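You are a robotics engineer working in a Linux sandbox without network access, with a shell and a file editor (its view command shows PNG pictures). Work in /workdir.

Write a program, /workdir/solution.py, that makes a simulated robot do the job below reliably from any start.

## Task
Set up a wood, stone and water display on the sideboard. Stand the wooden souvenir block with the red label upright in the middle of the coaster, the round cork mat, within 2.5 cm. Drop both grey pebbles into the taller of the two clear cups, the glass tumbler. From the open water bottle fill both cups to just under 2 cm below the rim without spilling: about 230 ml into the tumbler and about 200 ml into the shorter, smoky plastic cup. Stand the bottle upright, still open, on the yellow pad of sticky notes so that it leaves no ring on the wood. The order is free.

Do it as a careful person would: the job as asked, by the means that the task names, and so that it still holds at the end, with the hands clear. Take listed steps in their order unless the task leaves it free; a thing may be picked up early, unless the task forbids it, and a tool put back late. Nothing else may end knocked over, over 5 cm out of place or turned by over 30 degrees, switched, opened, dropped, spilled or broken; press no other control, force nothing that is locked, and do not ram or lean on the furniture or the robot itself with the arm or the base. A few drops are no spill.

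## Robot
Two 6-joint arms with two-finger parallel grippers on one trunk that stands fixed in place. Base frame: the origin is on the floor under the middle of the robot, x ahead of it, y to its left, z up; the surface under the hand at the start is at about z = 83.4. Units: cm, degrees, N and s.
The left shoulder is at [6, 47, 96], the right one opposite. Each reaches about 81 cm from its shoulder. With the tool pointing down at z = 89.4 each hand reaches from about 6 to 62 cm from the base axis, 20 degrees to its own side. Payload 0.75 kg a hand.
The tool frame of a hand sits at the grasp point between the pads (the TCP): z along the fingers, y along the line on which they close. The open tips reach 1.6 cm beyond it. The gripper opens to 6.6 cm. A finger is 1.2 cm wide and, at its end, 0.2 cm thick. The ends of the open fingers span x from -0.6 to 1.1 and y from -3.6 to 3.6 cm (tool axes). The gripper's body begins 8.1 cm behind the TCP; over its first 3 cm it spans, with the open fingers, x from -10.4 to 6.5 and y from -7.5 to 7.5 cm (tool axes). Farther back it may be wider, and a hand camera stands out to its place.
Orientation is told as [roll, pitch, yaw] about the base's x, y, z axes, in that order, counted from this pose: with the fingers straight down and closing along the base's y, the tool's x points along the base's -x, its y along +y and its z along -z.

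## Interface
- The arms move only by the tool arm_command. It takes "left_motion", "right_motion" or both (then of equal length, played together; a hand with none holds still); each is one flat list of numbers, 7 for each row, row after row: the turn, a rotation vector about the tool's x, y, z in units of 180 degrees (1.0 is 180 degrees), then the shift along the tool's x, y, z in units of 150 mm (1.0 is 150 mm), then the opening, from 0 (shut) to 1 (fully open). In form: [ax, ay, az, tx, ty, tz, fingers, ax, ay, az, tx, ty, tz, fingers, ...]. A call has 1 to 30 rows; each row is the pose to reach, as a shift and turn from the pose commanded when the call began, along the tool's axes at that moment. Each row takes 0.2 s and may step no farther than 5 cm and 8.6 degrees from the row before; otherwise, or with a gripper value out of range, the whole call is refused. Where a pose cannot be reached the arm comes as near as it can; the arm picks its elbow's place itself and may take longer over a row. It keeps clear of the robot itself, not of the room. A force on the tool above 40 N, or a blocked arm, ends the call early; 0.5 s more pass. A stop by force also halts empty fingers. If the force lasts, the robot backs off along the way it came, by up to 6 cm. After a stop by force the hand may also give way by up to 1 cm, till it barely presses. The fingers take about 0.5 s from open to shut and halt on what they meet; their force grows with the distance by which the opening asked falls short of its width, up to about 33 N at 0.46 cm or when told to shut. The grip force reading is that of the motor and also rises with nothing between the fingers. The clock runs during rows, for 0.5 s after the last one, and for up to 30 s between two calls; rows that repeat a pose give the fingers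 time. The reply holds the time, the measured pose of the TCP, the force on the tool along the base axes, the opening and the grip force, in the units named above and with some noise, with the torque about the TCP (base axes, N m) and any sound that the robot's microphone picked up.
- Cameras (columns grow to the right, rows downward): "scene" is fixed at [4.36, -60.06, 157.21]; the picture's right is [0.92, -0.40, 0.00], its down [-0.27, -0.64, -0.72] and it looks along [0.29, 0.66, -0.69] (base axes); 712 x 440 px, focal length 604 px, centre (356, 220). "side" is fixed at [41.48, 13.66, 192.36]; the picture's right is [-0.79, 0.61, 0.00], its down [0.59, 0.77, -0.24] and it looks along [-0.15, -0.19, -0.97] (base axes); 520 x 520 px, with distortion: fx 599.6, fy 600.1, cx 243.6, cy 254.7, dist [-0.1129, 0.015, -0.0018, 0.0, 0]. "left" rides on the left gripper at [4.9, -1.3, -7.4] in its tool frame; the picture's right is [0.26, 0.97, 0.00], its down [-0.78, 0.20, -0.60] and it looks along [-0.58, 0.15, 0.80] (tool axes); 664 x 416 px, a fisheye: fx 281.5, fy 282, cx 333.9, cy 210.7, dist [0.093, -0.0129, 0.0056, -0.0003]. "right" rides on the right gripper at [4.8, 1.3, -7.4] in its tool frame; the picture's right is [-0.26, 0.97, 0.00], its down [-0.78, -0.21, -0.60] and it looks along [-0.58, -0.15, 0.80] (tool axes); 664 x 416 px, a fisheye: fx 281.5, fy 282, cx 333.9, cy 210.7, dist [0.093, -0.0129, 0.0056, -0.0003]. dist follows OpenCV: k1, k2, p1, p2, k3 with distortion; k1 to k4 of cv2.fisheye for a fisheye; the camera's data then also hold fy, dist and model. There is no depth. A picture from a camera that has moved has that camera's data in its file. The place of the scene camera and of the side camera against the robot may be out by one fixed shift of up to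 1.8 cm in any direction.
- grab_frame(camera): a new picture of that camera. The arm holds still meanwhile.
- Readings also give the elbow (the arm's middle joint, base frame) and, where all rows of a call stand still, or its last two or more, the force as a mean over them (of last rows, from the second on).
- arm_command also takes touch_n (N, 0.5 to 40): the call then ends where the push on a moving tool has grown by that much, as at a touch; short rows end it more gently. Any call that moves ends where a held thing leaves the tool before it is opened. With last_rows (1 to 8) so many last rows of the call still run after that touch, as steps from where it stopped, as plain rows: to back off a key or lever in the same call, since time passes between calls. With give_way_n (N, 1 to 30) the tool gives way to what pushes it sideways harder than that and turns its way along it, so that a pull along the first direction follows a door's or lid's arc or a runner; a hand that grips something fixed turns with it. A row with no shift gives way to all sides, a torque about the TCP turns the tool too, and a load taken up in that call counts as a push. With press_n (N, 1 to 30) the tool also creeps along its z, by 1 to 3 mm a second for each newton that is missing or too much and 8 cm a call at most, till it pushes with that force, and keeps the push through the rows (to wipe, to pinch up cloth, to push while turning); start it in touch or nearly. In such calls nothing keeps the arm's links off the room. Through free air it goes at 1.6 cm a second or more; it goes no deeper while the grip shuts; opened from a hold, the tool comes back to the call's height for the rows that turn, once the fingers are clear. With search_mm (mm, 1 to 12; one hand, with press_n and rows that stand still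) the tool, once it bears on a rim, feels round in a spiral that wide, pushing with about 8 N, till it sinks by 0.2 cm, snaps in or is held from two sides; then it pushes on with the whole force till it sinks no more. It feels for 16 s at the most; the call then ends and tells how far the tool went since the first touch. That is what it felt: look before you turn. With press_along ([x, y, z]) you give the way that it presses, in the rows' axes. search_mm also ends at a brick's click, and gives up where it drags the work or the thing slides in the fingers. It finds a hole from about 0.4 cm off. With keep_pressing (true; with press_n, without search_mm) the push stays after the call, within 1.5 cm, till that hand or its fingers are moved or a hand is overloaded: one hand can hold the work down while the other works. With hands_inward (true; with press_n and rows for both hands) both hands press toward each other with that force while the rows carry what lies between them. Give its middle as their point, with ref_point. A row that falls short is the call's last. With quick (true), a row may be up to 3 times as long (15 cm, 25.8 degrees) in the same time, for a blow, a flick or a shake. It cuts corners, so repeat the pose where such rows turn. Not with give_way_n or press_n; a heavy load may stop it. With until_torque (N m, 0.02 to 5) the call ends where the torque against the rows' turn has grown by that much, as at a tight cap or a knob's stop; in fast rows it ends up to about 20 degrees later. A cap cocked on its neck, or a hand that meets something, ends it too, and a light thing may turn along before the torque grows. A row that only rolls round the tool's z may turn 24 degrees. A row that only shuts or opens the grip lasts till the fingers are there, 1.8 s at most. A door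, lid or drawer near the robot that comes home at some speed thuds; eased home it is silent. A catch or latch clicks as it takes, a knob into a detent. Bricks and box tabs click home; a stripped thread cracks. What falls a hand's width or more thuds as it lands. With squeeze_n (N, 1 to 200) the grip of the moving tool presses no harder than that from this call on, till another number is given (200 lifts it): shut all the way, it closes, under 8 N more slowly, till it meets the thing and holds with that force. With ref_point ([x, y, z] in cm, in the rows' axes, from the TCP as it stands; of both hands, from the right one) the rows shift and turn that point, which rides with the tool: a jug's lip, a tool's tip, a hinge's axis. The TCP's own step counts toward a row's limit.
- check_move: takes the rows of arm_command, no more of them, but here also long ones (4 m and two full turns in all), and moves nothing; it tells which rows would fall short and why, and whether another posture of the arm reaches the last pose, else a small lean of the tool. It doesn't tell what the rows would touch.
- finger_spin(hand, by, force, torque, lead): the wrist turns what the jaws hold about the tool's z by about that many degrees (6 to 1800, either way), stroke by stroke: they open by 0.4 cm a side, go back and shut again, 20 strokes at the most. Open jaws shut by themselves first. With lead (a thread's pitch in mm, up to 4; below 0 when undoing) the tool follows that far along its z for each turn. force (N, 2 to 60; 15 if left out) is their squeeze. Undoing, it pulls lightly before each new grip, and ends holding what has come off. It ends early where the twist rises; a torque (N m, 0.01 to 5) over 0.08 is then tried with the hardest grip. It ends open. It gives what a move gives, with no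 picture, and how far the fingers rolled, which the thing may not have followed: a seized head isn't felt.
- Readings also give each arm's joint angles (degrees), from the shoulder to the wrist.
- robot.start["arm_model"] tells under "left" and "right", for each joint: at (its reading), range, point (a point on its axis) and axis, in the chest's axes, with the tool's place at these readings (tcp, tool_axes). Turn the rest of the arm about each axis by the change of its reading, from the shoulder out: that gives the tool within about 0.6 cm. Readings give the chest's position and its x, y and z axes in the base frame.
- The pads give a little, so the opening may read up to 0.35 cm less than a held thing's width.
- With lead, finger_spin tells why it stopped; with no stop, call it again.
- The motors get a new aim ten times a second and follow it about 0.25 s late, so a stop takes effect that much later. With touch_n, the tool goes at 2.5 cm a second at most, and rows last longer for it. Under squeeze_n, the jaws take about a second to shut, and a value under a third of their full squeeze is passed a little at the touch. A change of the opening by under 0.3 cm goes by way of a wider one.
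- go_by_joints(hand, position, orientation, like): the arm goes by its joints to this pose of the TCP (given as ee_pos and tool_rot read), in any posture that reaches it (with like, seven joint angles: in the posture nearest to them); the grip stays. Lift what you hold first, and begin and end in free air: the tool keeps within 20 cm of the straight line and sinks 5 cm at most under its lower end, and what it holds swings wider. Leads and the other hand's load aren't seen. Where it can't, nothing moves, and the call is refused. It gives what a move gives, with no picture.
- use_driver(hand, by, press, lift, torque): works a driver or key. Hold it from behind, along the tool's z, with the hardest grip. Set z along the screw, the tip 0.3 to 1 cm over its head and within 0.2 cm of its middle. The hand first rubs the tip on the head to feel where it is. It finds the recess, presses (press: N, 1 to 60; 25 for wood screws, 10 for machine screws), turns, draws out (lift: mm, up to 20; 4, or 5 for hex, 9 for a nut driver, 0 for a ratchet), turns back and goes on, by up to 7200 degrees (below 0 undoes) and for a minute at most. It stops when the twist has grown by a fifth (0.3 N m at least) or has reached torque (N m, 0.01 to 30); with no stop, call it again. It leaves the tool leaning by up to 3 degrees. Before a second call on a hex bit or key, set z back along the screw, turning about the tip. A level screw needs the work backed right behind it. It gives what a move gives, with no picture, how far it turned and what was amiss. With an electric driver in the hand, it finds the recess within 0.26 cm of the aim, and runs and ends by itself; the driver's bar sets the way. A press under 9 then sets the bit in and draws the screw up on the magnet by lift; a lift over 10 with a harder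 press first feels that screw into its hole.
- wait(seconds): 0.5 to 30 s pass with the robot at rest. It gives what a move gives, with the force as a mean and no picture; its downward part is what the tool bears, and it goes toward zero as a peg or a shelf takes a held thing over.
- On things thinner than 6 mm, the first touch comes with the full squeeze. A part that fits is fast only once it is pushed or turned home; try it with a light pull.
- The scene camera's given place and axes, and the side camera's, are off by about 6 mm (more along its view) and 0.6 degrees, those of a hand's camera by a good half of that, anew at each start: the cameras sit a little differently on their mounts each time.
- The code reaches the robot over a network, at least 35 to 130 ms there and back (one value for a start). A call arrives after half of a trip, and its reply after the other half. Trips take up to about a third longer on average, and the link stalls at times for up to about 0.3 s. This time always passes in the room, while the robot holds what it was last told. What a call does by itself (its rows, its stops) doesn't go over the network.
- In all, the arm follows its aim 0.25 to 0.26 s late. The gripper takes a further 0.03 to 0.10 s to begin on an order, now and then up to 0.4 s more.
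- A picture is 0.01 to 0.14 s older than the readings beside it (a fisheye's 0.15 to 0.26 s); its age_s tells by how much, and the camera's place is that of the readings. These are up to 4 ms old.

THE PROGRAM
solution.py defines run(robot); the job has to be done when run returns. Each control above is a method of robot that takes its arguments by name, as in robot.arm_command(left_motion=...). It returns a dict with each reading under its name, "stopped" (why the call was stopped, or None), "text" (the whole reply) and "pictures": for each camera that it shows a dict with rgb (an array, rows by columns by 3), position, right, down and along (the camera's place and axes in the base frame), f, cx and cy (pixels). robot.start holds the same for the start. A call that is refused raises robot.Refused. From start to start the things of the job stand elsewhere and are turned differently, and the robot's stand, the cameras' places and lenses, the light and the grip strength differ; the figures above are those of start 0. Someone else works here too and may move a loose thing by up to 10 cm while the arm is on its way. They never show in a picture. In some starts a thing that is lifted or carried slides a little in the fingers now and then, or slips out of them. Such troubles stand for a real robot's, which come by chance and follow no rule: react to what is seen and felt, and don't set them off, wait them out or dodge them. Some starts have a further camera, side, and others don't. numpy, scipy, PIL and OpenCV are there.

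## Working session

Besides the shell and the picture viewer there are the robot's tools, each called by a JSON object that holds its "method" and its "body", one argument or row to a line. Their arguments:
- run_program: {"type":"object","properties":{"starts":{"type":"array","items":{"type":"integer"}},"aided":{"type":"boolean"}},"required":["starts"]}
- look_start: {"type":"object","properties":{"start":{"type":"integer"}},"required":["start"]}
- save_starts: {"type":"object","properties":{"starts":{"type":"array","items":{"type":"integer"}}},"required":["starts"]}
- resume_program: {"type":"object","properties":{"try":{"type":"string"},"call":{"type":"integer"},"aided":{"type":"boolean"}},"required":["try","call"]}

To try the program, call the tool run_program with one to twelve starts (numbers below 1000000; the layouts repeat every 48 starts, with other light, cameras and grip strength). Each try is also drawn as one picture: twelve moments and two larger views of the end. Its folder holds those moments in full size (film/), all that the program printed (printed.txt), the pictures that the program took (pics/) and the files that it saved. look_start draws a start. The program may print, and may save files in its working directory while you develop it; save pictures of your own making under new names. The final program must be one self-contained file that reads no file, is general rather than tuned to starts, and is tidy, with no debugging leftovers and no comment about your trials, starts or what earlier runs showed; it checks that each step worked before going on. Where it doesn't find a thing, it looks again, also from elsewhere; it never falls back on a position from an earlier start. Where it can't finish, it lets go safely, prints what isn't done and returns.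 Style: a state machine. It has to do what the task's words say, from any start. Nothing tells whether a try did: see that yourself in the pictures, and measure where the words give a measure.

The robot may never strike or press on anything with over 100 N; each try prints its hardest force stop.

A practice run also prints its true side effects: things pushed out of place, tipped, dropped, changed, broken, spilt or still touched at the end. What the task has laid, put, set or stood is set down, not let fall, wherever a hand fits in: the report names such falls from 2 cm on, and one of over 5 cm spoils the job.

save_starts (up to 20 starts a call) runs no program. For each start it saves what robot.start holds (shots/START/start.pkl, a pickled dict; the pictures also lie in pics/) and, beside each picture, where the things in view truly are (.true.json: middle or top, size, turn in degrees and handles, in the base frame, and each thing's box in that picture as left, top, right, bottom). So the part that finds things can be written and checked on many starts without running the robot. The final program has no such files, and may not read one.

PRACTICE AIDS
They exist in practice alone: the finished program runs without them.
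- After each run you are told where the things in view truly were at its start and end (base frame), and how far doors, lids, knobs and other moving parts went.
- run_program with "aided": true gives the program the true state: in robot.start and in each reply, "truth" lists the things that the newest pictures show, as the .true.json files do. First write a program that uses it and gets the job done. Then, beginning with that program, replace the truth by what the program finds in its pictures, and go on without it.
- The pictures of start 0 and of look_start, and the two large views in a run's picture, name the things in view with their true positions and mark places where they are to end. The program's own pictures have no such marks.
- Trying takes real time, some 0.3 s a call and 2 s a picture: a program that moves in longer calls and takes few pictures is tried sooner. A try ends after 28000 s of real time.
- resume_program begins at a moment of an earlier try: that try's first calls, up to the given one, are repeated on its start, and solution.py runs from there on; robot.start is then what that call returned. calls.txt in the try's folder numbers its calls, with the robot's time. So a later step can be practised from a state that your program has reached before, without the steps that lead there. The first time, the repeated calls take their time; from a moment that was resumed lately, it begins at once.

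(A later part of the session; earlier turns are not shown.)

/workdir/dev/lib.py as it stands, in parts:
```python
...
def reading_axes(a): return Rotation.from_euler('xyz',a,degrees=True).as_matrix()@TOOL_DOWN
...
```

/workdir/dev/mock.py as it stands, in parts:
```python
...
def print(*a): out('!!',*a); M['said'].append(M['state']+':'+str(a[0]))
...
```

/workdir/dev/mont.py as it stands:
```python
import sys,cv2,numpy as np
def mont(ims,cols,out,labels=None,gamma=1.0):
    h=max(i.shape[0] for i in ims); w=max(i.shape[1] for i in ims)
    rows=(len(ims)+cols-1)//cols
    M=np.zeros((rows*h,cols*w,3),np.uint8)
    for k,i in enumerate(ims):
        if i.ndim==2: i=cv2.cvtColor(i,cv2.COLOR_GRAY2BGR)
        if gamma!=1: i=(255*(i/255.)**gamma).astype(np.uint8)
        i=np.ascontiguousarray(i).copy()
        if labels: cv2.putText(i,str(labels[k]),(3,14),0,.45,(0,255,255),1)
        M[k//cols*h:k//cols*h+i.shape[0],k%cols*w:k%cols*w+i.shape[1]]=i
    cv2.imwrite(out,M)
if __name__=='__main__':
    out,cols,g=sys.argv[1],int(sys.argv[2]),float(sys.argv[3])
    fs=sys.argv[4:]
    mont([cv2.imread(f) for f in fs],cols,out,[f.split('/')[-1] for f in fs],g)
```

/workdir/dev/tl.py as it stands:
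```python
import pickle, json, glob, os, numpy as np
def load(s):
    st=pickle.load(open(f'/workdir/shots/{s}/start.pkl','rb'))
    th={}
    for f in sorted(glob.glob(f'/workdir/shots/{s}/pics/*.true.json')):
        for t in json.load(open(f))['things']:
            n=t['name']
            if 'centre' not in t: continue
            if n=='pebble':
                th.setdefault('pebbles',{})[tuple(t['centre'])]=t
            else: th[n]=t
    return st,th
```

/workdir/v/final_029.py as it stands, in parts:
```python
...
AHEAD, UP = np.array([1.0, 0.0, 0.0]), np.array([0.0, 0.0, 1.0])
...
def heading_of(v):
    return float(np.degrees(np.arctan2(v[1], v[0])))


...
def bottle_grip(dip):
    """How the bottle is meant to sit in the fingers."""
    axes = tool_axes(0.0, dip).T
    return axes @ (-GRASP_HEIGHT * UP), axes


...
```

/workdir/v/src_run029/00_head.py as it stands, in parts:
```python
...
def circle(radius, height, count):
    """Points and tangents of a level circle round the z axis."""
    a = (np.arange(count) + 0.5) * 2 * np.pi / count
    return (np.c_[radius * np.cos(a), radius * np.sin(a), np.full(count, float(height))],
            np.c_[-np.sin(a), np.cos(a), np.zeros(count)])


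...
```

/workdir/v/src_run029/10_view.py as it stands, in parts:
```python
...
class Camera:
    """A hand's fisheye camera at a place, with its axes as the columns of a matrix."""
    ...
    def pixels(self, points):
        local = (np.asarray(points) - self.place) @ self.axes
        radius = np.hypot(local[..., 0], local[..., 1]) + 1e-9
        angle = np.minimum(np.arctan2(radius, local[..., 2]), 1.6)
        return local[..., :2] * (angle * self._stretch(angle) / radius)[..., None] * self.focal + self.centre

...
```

```bash
cd /workdir && cat dev/mock.py; cat build.sh; grep -h "choice pour" runs/0[12]*/dev.txt | awk '{print}' | grep -E " (2\.5|4\. )\]" | wc -l;  grep "choice pour" runs/0[12]*/dev.txt | grep -E " (2\.5|4\. )\]" | cut -c1-110
```

```text
# kinematic mock: python dev/mock.py starts(seq like 0-47 or 3,5) seed [v] [move] [slip]
import os
os.environ['OMP_NUM_THREADS']=os.environ['OPENBLAS_NUM_THREADS']='1'
exec(open('/workdir/dev/lib.py').read())
import traceback, multiprocessing, builtins
cv2.setNumThreads(1)
M=dict()
def heading_vector(d): return np.array([np.cos(np.radians(d)),np.sin(np.radians(d)),0.])
def out(*a):
    M['log'].append(' '.join(str(x) for x in a))
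    if M['v']: builtins.print(*a)
def print(*a): out('!!',*a); M['said'].append(M['state']+':'+str(a[0]))
class Refused(Exception): pass
class FakeRobot:
    Refused=Refused
    def __init__(s,st): s.start=st
class FakeView:
    def __init__(s,hand):
        s.side=hand.side; s.tcp,s.tool=hand.pose; s.camera=hand.mount.carried(s.tcp,s.tool); s.truth={k:v.copy() for k,v in M['truth'].items() if k not in M['held'].values()}
    def hiding(s,*a): return s
    def sees(s,name):
        if name not in s.truth: return False
        c=SHAPES[kind_of(name)].contours(s.truth[name][None],s.camera.place)[0][0]
        return ((np.linalg.norm(c-s.camera.place,axis=1)<62)&(np.abs(s.camera.pixels(c)-s.camera.centre)<s.camera.centre-4).all(1)).mean()>.3
calibrate_mount=lambda m,rgb:m
def calibrate_arms(views): return {s:np.zeros(6) for s in SHOULDERS}
Hand.view_of=lambda h,p:FakeView(h)
def look(h,still=True):
    if still: h.rest(.7)
    M['pics']+=1; return FakeView(h)
Hand.look=look
def noise(sd): return M['rng'].normal(0,sd,2)
def survey(S,views):
    S.places={k:p+np.r_[noise(.3),0] for k,p in M['truth'].items()}
    if M['rng'].random()<.7: S.places['pebble 1'],S.places['pebble 2']=S.places['pebble 2'],S.places['pebble 1']; T=M['truth']; T['pebble 1'],T['pebble 2']=T['pebble 2'],T['pebble 1']
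Scene.survey=survey
def spot(S,name,view,**k):
    if not view.sees(name) or flat_distance(view.truth[name],S.places[name])>(7 if name=='block' else 2.2): return None
    p=view.truth[name]+np.r_[noise(.2),0]
    return on_table(p,S.base_of(name,p)),about(2,p[2])
Scene.spot=spot
def refind(S,name,views,reach,unturned=False):
    if any(v.sees(name) for v in views) and flat_distance(M['truth'][name],S.places[name])<reach:
        return M['truth'][name]+np.r_[noise(.25),0],True
    return S.places[name],False
Scene.refind=refind
Scene.pebbles_inside=lambda S,v:M['inside']
def check_grip(h,view):
    if not M.get('slid'):
        M['slid']=True; o,a=h.grip; r=M['rng']; t=turn(np.radians(r.normal(0,[1,3,1]))); h.grip=(t@(o-a[:,2]*abs(r.normal(0,.6))),t@a)
Hand.check_grip=check_grip
WIDTH={'bottle':5.9,'pebble':2.1}
def command(h,aims,**k):
    if not np.isfinite(aims).all(): raise Exception('nan')
    P,A,_=forward(h.side,np.vstack([h.aim,aims]))
    if len(aims)>30 or np.linalg.norm(np.diff(P,axis=0),axis=1).max()>5 or np.degrees(np.linalg.norm(turn_of(A[1:]@np.swapaxes(A[:-1],1,2)),axis=1)).max()>8.6: out('ROW TOO LONG'); M['said'].append('ROW')
    spare=np.degrees(np.minimum(aims-JOINT_RANGES[:,0],JOINT_RANGES[:,1]-aims).min())
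    if spare<-.5 or np.abs(aims[:,4]).min()<.12: M['said'].append('LIMIT %s %.0f q5 %.0f'%(M['state'],spare,np.degrees(np.abs(aims[:,4]).min())))
    M['t']+=.2*len(aims)+.6; M['calls']+=1; job=M['job']
    body=h.body; skip=list(M['held'].values())+M['near']
    for n,p in M['truth'].items():
        if n in skip or (n=='tumbler' and M['state']=='drop_pebble' and flat_distance(P[-1],p)<2.5 and flat_distance(P[0],p)<4): continue
        if M['state']=='survey' and n=='chest': continue
        g=(Obstacles({n:p}).distance(body.centres(aims))-body.radii).min()
        if g<M['gap'][0] and not (n in('coaster','pad') and h.load): M['gap']=(round(float(g),1),n,M['state'],h.side)
    g=(Obstacles({},job.other(h).room).distance(body.centres(aims))-body.radii).min()
    if g<M['gap'][0]: M['gap']=(round(float(g),1),'arm',M['state'],h.side)
    if h.load=='bottle' and M['state'] not in('pour','check_level'):
        B=A@h.grip[1]; M['pitch']=max(M['pitch'],np.abs(np.degrees(np.arcsin((A[:,:,1]*np.cross(B[:,:,2],UP)).sum(1)))).max()); M['tilt']=max(M['tilt'],np.degrees(np.arccos(B[:,2,2].clip(-1,1))).max())
    if h.load and kind_of(h.load)=='pebble':
        hh=P[1:,2]-TABLE-1.4; T=M['truth']; outside=np.hypot(*(P[1:,:2]-T['tumbler'][:2]).T)>2.6
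        pr=np.clip(1-(P[1:,0]-T['wall'][0]+33)/(1.5*np.maximum(hh,.1)),0,1)*outside*np.clip(hh/8,0,1); M['risk']+=.2*pr.sum()+.6*pr[-1]; M['tp']+=.2*outside.sum()+.6*outside[-1]
    h.aim=aims[-1]; h.readings=aims[-1].copy(); h.time=M['t']; tcp=h.pose[0]
    if M['held'].get(h.side):
        n=M['held'][h.side]
        if h.opening>h.width+.3 or (M['slip'] and h.load and M['rng'].random()<M['slip']):
            del M['held'][h.side]; o,a=h.held_pose()
            if h.load: out('SLIP',n); M['said'].append('(slip)'); o=o+np.r_[noise(1.5),0]; M['slip']=0
            M['truth'][n]=np.r_[o[:2],np.radians(heading_of(a[:,0]))]; M['near']=M['near']+[n]
            if kind_of(n)=='pebble' and flat_distance(o,M['truth']['tumbler'])<3: M['inside']+=1; del M['truth'][n]
            h.width=h.opening
    elif h.opening==0 and h.width>0:
        n=min((n for n in M['truth'] if kind_of(n) in('block','bottle','pebble')),key=lambda n:flat_distance(M['truth'][n],tcp))
        if flat_distance(M['truth'][n],tcp)<5: M['held'][h.side]=n; M['slid']=False; h.width=WIDTH.get(kind_of(n),1.0 if tcp[2]>TABLE+8 else 5.0)
        else: h.width=0.
    else: h.width=h.opening
    if h.load and not h.holds: raise Trouble(f'the {h.load} slipped out of the fingers')
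Hand.command=command
def take_posture(h,j): h.readings=j.copy(); h.aim,h.target,h.halted=j,j,False; M['t']+=2; M['calls']+=1
Hand.take_posture=take_posture
def touch_down(h,place,axes,early,*a,**k): h.line(place+(early+.4)*UP,axes,step=1.); h.line(place,axes); M['t']+=8
Hand.touch_down=touch_down
class Gauge:
    levels=None
    def __init__(s,*a): pass
    def scores(s,v,room): pass
def pour(job):
    job.tip(70,3.); job.tip(90 if job.task=='tumbler' else 100,8.); job.tip(80,8.); job.tip(45,4.); job.water.poured[job.task][:]=volume_at(job.task,RIMS[job.task][0]-FREEBOARD); M['t']+=30; M['filled'].append(job.task)
    return job.check_level
Job.pour=pour; Water.weigh=Water.run=lambda *a,**k:None
_heads=head_table(); head_table=lambda:_heads
def shove():
    name=M['move']; T=M['truth']
    for _ in range(200):
        p=T[name]+np.r_[heading_vector(M['rng'].uniform(0,360))[:2]*M['rng'].uniform(4,10),0]
        if p[0]>T['wall'][0]-32 and Obstacles(wo(T,name)).distance(on_table(p,.2)[None])[0]>FOOTPRINTS[kind_of(name)]+(3 if name=='block' else 1.5): T[name]=p; M['said'].append(f'(moved {name})'); break
    M['move']=None
def state(n):
    f=getattr(Job,n)
    def g(job):
        M['state']=n; M['job']=job; out('%5.0f'%M['t'],'==',n,job.task)
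        if n.startswith(('pick','drop')): M['near']=[TASKS[job.task][1]] if n.startswith('pick') else []
        elif n in('aim_bottle','place_bottle','place_block','finish'): M['near']=[]
        if M['move'] and job.task and M['move'] in TASKS[job.task][1:] and M['move'] not in M['held'].values() and n.startswith(('pick','place','drop','aim')): shove()
        if len(M['log'])>1500: raise Exception('endless')
        return f(job)
    g.__name__=n; setattr(Job,n,g)
for n in 'survey recover pick_block place_block pick_pebble pinch_pebble drop_pebble check_pebble pick_bottle aim_bottle pour check_level place_bottle check_stand put_back finish'.split():
    if hasattr(Job,n): state(n)
_or=Choice.or_trouble
def or_trouble(c,what):
    out('      choice',what,'cost %.1f'%c.cost,np.round(c.values,2),'q',np.degrees(c.joints[0]).round(0)); M['cost']=max(M['cost'],(round(c.cost),what)); return _or(c,what)
Choice.or_trouble=or_trouble
def one(a):
    s,seed=a; rng=np.random.default_rng(s+1000*seed); T=true_places(s)
    if 'lid' not in T: T['lid']=T['chest']+[-3.7,-59.8,0]
    for n in NEEDED: T[n]=T[n]+np.r_[rng.normal(0,.25,2),0]
    T['lamp']=np.array([T['wall'][0]-8.3,min(-48.5,T['lid'][1]-4.5,min(T[n][1] for n in NEEDED)-12),0])
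    M.update(rng=rng,truth=T,first=dict(T),held={},near=[],log=[],said=[],t=0,calls=0,pics=0,inside=0,gap=(9,),cost=(0,''),v='v' in sys.argv,state='',filled=[],pitch=0,tilt=0,risk=0,tp=0,
             slip=.03*('slip' in sys.argv),move=NEEDED[rng.integers(8)] if 'move' in sys.argv else None)
    t0=time.process_time(); st=load(int(rng.integers(60)) if seed else s)[0]
    try: job=M['job']=Job(FakeRobot(st)); job.run()
    except Exception: M['said'].append(traceback.format_exc())
    ok=M['inside']==2 and len(set(M['filled']))==2 and flat_distance(T['block'],T['coaster'])<2.5 and flat_distance(T['bottle'],T['pad'])<1.5 and not M['held']
    said=[]; [said.append(x) for x in M['said'] if x not in said]
    return ok,M['gap'][0],len(M['said']),(M['risk'],M['tp'],M['t']),'%2d/%d %s t%3.0f cpu%3.0f pics%2d pitch%2.0f tilt%2.0f gap%s cost%s %d %s'%(s,seed,'ok  ' if ok else 'FAIL',M['t'],time.process_time()-t0,M['pics'],M['pitch'],M['tilt'],M['gap'],M['cost'],len(M['said']),' | '.join(x for x in said if 'Not done' not in x).replace('Trouble: ','').replace('the ','')[:300])
def seq(a): return [x for p in a.split(',') for x in (range(int(p.split('-')[0]),int(p.split('-')[-1])+1))]
if __name__=='__main__':
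    jobs=[(s,k) for k in seq(sys.argv[2]) for s in seq(sys.argv[1])]; bad=0; risks=[]
    with multiprocessing.Pool(2) as P:
        for ok,gap,said,risk,line in (P.imap(one,jobs) if len(jobs)>1 else map(one,jobs)):
            bad+=not ok; risks.append(risk)
            if 'q' not in sys.argv or not ok or gap<0 or said>('move' in sys.argv or 'slip' in sys.argv)*3: builtins.print(line,flush=True)
    builtins.print('failed',bad,'of',len(jobs),'risk, pebble time, time',np.mean(risks,0))
#!/bin/bash
# build.sh [final]
cd /workdir
python - "$1" <<'P'
import glob,sys
s='\n\n'.join(open(f).read().strip('\n')+'\n' for f in sorted(glob.glob('src/*.py')))
if sys.argv[1]!='final': s+=open('dev/wrap.py').read()
open('solution.py','w').write(s); compile(s,'solution.py','exec'); print(len(s.split('\n')),'lines')
P
26
runs/010_start101/dev.txt:255 311.7    choice pour into the cup cost 4.0 [ 37.5 102.    4. ] q [ 29.  26.  82.
runs/010_start2/dev.txt:217 241.6    choice pour into the cup cost 3.1 [-15.   65.    2.5] q [ 55.   8. 107. -
runs/011_start104/dev.txt:211 271.0    choice pour into the cup cost 1.6 [ 90.  -78.    2.5] q [ 46.  22. 106.
runs/011_start105/dev.txt:293 375.5    choice pour into the cup cost 3.1 [105.  -78.    2.5] q [ 26.  10. 127.
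runs/012_start111/dev.txt:215 259.8    choice pour into the cup cost 1.6 [ 97.5 -78.    2.5] q [ 43.  14. 119.
runs/012_start111/dev.txt:220 265.3    choice pour into the cup cost 1.8 [ 97.5 -78.    2.5] q [ 43.  14. 118.
runs/012_start111/dev.txt:225 270.0    choice pour into the cup cost 2.2 [ 97.5 -78.    2.5] q [ 44.  15. 118.
runs/012_start111/dev.txt:230 274.7    choice pour into the cup cost 2.3 [ 97.5 -78.    2.5] q [ 44.  15. 118.
runs/012_start111/dev.txt:235 279.6    choice pour into the cup cost 2.3 [ 97.5 -78.    2.5] q [ 44.  15. 118.
runs/012_start113/dev.txt:210 250.5    choice pour into the cup cost 4.7 [ 97.5 -52.    2.5] q [ 36.  13. 103.
runs/012_start115/dev.txt:265 341.5    choice pour into the cup cost 1.6 [ 97.5 -78.    2.5] q [  41.   13.  1
runs/012_start115/dev.txt:270 348.3    choice pour into the cup cost 1.8 [ 97.5 -78.    2.5] q [  41.   13.  1
runs/012_start115/dev.txt:275 354.5    choice pour into the cup cost 2.3 [ 97.5 -78.    2.5] q [  42.   13.  1
runs/012_start115/dev.txt:280 360.5    choice pour into the cup cost 2.4 [ 97.5 -78.    2.5] q [  42.   13.  1
runs/012_start115/dev.txt:285 366.4    choice pour into the cup cost 2.4 [ 97.5 -78.    2.5] q [  42.   13.  1
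runs/013_start118/dev.txt:214 277.9    choice pour into the cup cost 2.1 [ 90.  -78.    2.5] q [ 49.  16. 109.
runs/013_start120/dev.txt:210 282.0    choice pour into the cup cost 1.8 [ 82.5 -78.    2.5] q [ 45.  32.  84.
runs/013_start121/dev.txt:161 321.9    choice pour into the tumbler cost 1.9 [ 97.5 -78.    2.5] q [ 57.   2. 
runs/019_start132/dev.txt:296 363.7    choice pour into the cup cost 2.0 [ 97.5 -78.    2.5] q [ 33.   6. 130.
runs/019_start147/dev.txt:253 315.4    choice pour into the cup cost 2.1 [ 75.  -78.    2.5] q [ 35.  24.  92.
runs/019_start147/dev.txt:266 334.2    choice pour into the cup cost 3.2 [ 90.  -78.    2.5] q [ 31.  22.  96.
runs/020_start142/dev.txt:230 295.6    choice pour into the cup cost 2.2 [ 90.  -78.    2.5] q [ 51.  24.  98.
runs/023_start156/dev.txt:223 281.3    choice pour into the cup cost 8.1 [ 90.  -52.    2.5] q [ 28.  11. 106.
runs/023_start159/dev.txt:275 361.1    choice pour into the cup cost 2.6 [ 97.5 -78.    2.5] q [  43.   13.  1
runs/023_start161/dev.txt:223 306.3    choice pour into the cup cost 5.8 [ 97.5 -52.    2.5] q [ 34.  13. 104.
runs/026_start169/dev.txt:267 350.5    choice pour into the cup cost 4.1 [ 90.  -78.    2.5] q [ 44.  21. 103.
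```

```bash
cd /workdir && cat > solution.py <<'EOF'
def run(robot):
    print({k: v for k, v in robot.start.items() if k.startswith("right") or k == "t"})
    for camera in ("left", "right", "scene"):
        reply = robot.grab_frame(camera=camera)
        print(camera, [t for t in reply.get("truth", []) if t["name"] in ("water bottle", "clear pen cup")])
EOF
sed -n 285,300p runs/030_start200/calls.txt
```

```text
285 357.3 s arm_command
286 358.2 s arm_command
287 358.3 s grab_frame
288 359.2 s arm_command
289 360.1 s arm_command
290 360.1 s grab_frame
291 361.0 s arm_command
292 361.8 s arm_command
293 361.9 s grab_frame
294 362.8 s arm_command
295 363.5 s arm_command
296 363.6 s grab_frame
297 364.5 s arm_command
298 365.3 s arm_command
299 365.3 s grab_frame
300 366.2 s arm_command
```

{"method": "resume_program", "body": {
  "try": "030_start200",
  "call": 289,
  "aided": true
}}

```text
start 200: the program ran to its end; ended at 360 s after 3 calls; force stops 0; side effects: water tipped; water is still touched; picture: runs/031_start200/film.png
truly, at the start (base frame, cm): wooden souvenir block middle [33.1, 13.3, 89.7], turned -90.0 degrees; coaster top [33.1, 26.7, 84.0], turned -82.0 degrees; pebble middle [28.9, -23.4, 84.1], turned 23.0 degrees; tumbler middle [35.2, -12.6, 88.0], turned -94.0 degrees; pebble middle [40.5, -23.8, 84.1], turned 162.0 degrees; water bottle middle [38.5, -41.3, 94.1], turned 105.0 degrees; clear pen cup middle [52.9, -7.7, 87.2], turned -80.0 degrees; sticky notes middle [51.8, -23.3, 83.9], turned -21.0 degrees; camera middle [48.5, 15.5, 101.1], turned -90.0 degrees; brass trophy middle [50.0, 4.2, 93.1], turned -90.0 degrees; keepsake chest lid middle [50.4, 19.9, 95.4], turned to -0.0 degrees (shut 0.0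, open 92.0); lid middle [47.0, -39.9, 84.1], turned -90.0 degrees; coaster middle [33.1, 26.7, 83.7], turned -82.0 degrees; keepsake chest middle [50.7, 19.9, 89.0], turned -90.0 degrees; keepsake chest drawer middle [48.6, 19.9, 85.7], slid to 0.0 (shut 0.0, open 9.0); sideboard drawer middle [39.1, 5.8, 73.6], slid to 0.0 (shut 0.0, open 19.5)
truly, at the end (base frame, cm): wooden souvenir block middle [32.9, 26.4, 90.3], turned -89.0 degrees; coaster top [33.2, 26.6, 84.0], turned -82.0 degrees; pebble middle [35.6, -11.2, 85.2], turned -79.0 degrees; tumbler middle [35.2, -12.6, 88.0], turned -94.0 degrees; pebble middle [33.5, -11.3, 85.3], turned -104.0 degrees; water bottle middle [52.6, -19.7, 98.1], turned -167.0 degrees; clear pen cup middle [52.9, -7.7, 87.2], turned -80.0 degrees; sticky notes middle [51.8, -23.3, 83.9], turned -21.0 degrees; brass trophy middle [50.0, 4.2, 93.1], turned -90.0 degrees; camera middle [48.5, 15.5, 101.1], turned -90.0 degrees; keepsake chest lid middle [50.4, 19.9, 95.4], turned to -0.0 degrees (shut 0.0, open 92.0); lid middle [47.0, -39.9, 84.1], turned -90.0 degrees; keepsake chest middle [50.7, 19.9, 89.0], turned -90.0 degrees; keepsake chest drawer middle [48.6, 19.9, 85.7], slid to 0.0 (shut 0.0, open 9.0); coaster middle [33.2, 26.6, 83.7], turned -82.0 degrees
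truly, parts that move: keepsake chest lid turns from 0 (shut) to 92 (open) degrees: -0 at the start, -0 to -0 on the way, -0 at the end; keepsake chest drawer slides from 0 (shut) to 90 (open) mm: 0 at the start, 0 to 0 on the way, 0 at the end; sideboard drawer slides from 0 (shut) to 195 (open) mm: 0 at the start, 0 to 0 on the way, 0 at the end; right light bar button slides from 0 (shut) to 3 (open) mm: -0 at the start, -0 to -0 on the way, -0 at the end
{'t': 360.1, 'right_ee_pos': [53.16, -23.23, 97.2], 'right_tool_rot': [-77.7, 7.6, 65.1], 'right_wrist_force': [-4.4, -6.7, 2.4], 'right_ft_torque': [0.27, 0.26, 0.2], 'right_grip_width': 5.85, 'right_finger_force': 31.5, 'right_joint angles': [47.6, 29.4, 0.0, 97.1, -89.3, 70.1, 26.8], 'right_elbow': [19.59, -32.26, 119.24], "right joints allow a turn about the tool's z of": [140.0, -200.0]}
left [{'name': 'water bottle', 'centre': [52.6, -19.7, 98.1], 'size': [6.4, 6.4, 21.3], 'yaw': -167.0, 'tilt': 93, 'foot_top_z': [93.2, 103.0]}, {'name': 'clear pen cup', 'centre': [52.9, -7.7, 87.2], 'size': [7.6, 7.4, 7.5], 'yaw': -80.0, 'tilt': 0, 'foot_top_z': [83.4, 91.0]}]
right [{'name': 'water bottle', 'centre': [52.6, -19.7, 98.1], 'size': [6.4, 6.4, 21.3], 'yaw': -167.0, 'tilt': 93, 'foot_top_z': [93.2, 103.0]}, {'name': 'clear pen cup', 'centre': [52.9, -7.7, 87.2], 'size': [7.6, 7.4, 7.5], 'yaw': -80.0, 'tilt': 0, 'foot_top_z': [83.4, 91.0]}]
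scene [{'name': 'water bottle', 'centre': [52.6, -19.7, 98.1], 'size': [6.4, 6.4, 21.3], 'yaw': -167.0, 'tilt': 93, 'foot_top_z': [93.2, 103.0]}, {'name': 'clear pen cup', 'centre': [52.9, -7.7, 87.2], 'size': [7.6, 7.4, 7.5], 'yaw': -80.0, 'tilt': 0, 'foot_top_z': [83.4, 91.0]}]
```

```bash
cd /workdir && cp v/final_029.py solution.py && cmp solution.py v/final_029.py && echo restored && python - <<'EOF'
exec(open('/workdir/dev/lib.py').read())
A=reading_axes([-77.7,7.6,65.1]); tcp=np.array([53.16,-23.23,97.2])
print('tool axes (columns)\n',A)
for dip in (10,20):
    z=A@bottle_grip(dip)[1][:,2]; print(dip,'bottle axis by readings',z,'heading %.1f tilt %.1f'%(heading_of(z),np.degrees(np.arccos(z[2]))))
c=np.array([52.6,-19.7,98.1])
print('centre - tcp',c-tcp)
for h in (90,97.5,105,112.5,120,127.5):
    t=np.radians(93); d=np.array([np.cos(np.radians(h)),np.sin(np.radians(h)),0]); lip=c+10.65*(d*np.sin(t)+UP*np.cos(t))+1.1*(d*np.cos(t)-UP*np.sin(t))
    e=lip-[52.9,-7.7,90.9]; print(h,'lip - cup',e,'along %.1f across %.1f'%(e@d,e@np.cross(UP,d)))
EOF
ls runs/031_start200/pics
```

```text
restored
tool axes (columns)
 [[-0.42 -0.25  0.87]
 [-0.9  -0.03 -0.44]
 [ 0.13 -0.97 -0.21]]
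10 bottle axis by readings [ 0.26  0.96 -0.09] heading 74.9 tilt 95.4
20 bottle axis by readings [ 0.09  0.99 -0.05] heading 84.6 tilt 93.0
centre - tcp [-0.56  3.53  0.9 ]
90 lip - cup [-0.3  -1.42  5.54] along -1.4 across 0.3
97.5 lip - cup [-1.68 -1.51  5.54] along -1.3 across 1.9
105 lip - cup [-3.04 -1.78  5.54] along -0.9 across 3.4
112.5 lip - cup [-4.35 -2.23  5.54] along -0.4 across 4.9
120 lip - cup [-5.59 -2.84  5.54] along 0.3 across 6.3
127.5 lip - cup [-6.74 -3.61  5.54] along 1.2 across 7.5
325_left.json
325_left.png
326_right.json
326_right.png
327_scene.json
327_scene.png
```

```bash
cd /workdir && rm -f v/a.png && python - <<'EOF'
exec(open('/workdir/dev/lib.py').read())
T=[]
c=np.array([52.6,-19.7,98.1]); cup=np.array([52.9,-7.7,90.9])
for f,k in (('327_scene',5),('326_right',1.6),('325_left',2.5)):
    p='runs/031_start200/pics/'+f; j=json.load(open(p+'.json')); im=cv2.imread(p+'.png'); j['rgb']=im; C=Camera(j)
    u=C.pixels((cup+c)/2+[0,3,0]) if 'right' not in f else C.centre-[60,0]
    M=np.array([[k,0,330-k*u[0]],[0,k,330-k*u[1]]]); t=cv2.warpAffine(im,M,(660,660),flags=cv2.INTER_CUBIC)
    t=(255*np.clip(t/np.percentile(t,99),0,1)**.75).astype(np.uint8)
    if 'scene' in f:
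        for q in C.pixels(circle(3.8,0,24)[0]+cup): cv2.circle(t,tuple(int(x) for x in M@[*q,1]),2,(0,255,0),-1)
        for h in (80,90,100,110):
            d=np.array([np.cos(np.radians(h)),np.sin(np.radians(h)),-.05])
            for s in(-10.65,10.65): cv2.putText(t,str(h),tuple(int(x) for x in M@[*C.pixels(c+s*d),1]),0,.4,(0,0,255),1); cv2.circle(t,tuple(int(x) for x in M@[*C.pixels(c+s*d),1]),2,(0,0,255),-1)
    T.append(t)
cv2.imwrite('v/a.png',np.hstack(T))
EOF
```

```text
Traceback (most recent call last):
  File "<stdin>", line 5, in <module>
  File "<string>", line 103, in __init__
KeyError: 'dist'
```

View /workdir/v/a.png

```text
The path /workdir/v/a.png does not exist. Please provide a valid path.
```

```bash
cd /workdir && rm -f v/a.png && cat > dev/t82.py <<'EOF'
exec(open('/workdir/dev/lib.py').read())
T=[]
c=np.array([52.6,-19.7,98.1]); cup=np.array([52.9,-7.7,90.9])
for f,k in (('327_scene',5),('326_right',1.6),('325_left',2.5)):
    p='runs/031_start200/pics/'+f; j=json.load(open(p+'.json')); im=cv2.imread(p+'.png'); j['rgb']=im
    if 'scene' in f:
        def px(P):
            q=(P-np.array(j['position']))@np.array([j['right'],j['down'],j['along']]).T; return q[...,:2]/q[...,2:]*j['f']+[j['cx'],j['cy']]
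    else: C=Camera(j); px=C.pixels
    u=px((cup+c)/2+[0,3,0]) if 'right' not in f else C.centre-[60,0]
    M=np.array([[k,0,330-k*u[0]],[0,k,330-k*u[1]]]); t=cv2.warpAffine(im,M,(660,660),flags=cv2.INTER_CUBIC)
    t=(255*np.clip(t/np.percentile(t,99),0,1)**.75).astype(np.uint8)
    if 'scene' in f:
        for q in px(circle(3.8,0,24)[0]+cup): cv2.circle(t,tuple(int(x) for x in M@[*q,1]),2,(0,255,0),-1)
        for h in (80,90,100,110):
            d=np.array([np.cos(np.radians(h)),np.sin(np.radians(h)),-.05])
            for s in(-10.65,10.65): cv2.putText(t,str(h),tuple(int(x) for x in M@[*px(c+s*d),1]),0,.4,(0,0,255),1); cv2.circle(t,tuple(int(x) for x in M@[*px(c+s*d),1]),2,(0,0,255),-1)
    T.append(t)
cv2.imwrite('v/a.png',np.hstack(T))
EOF
python dev/t82.py
```

```text
(no output)
```

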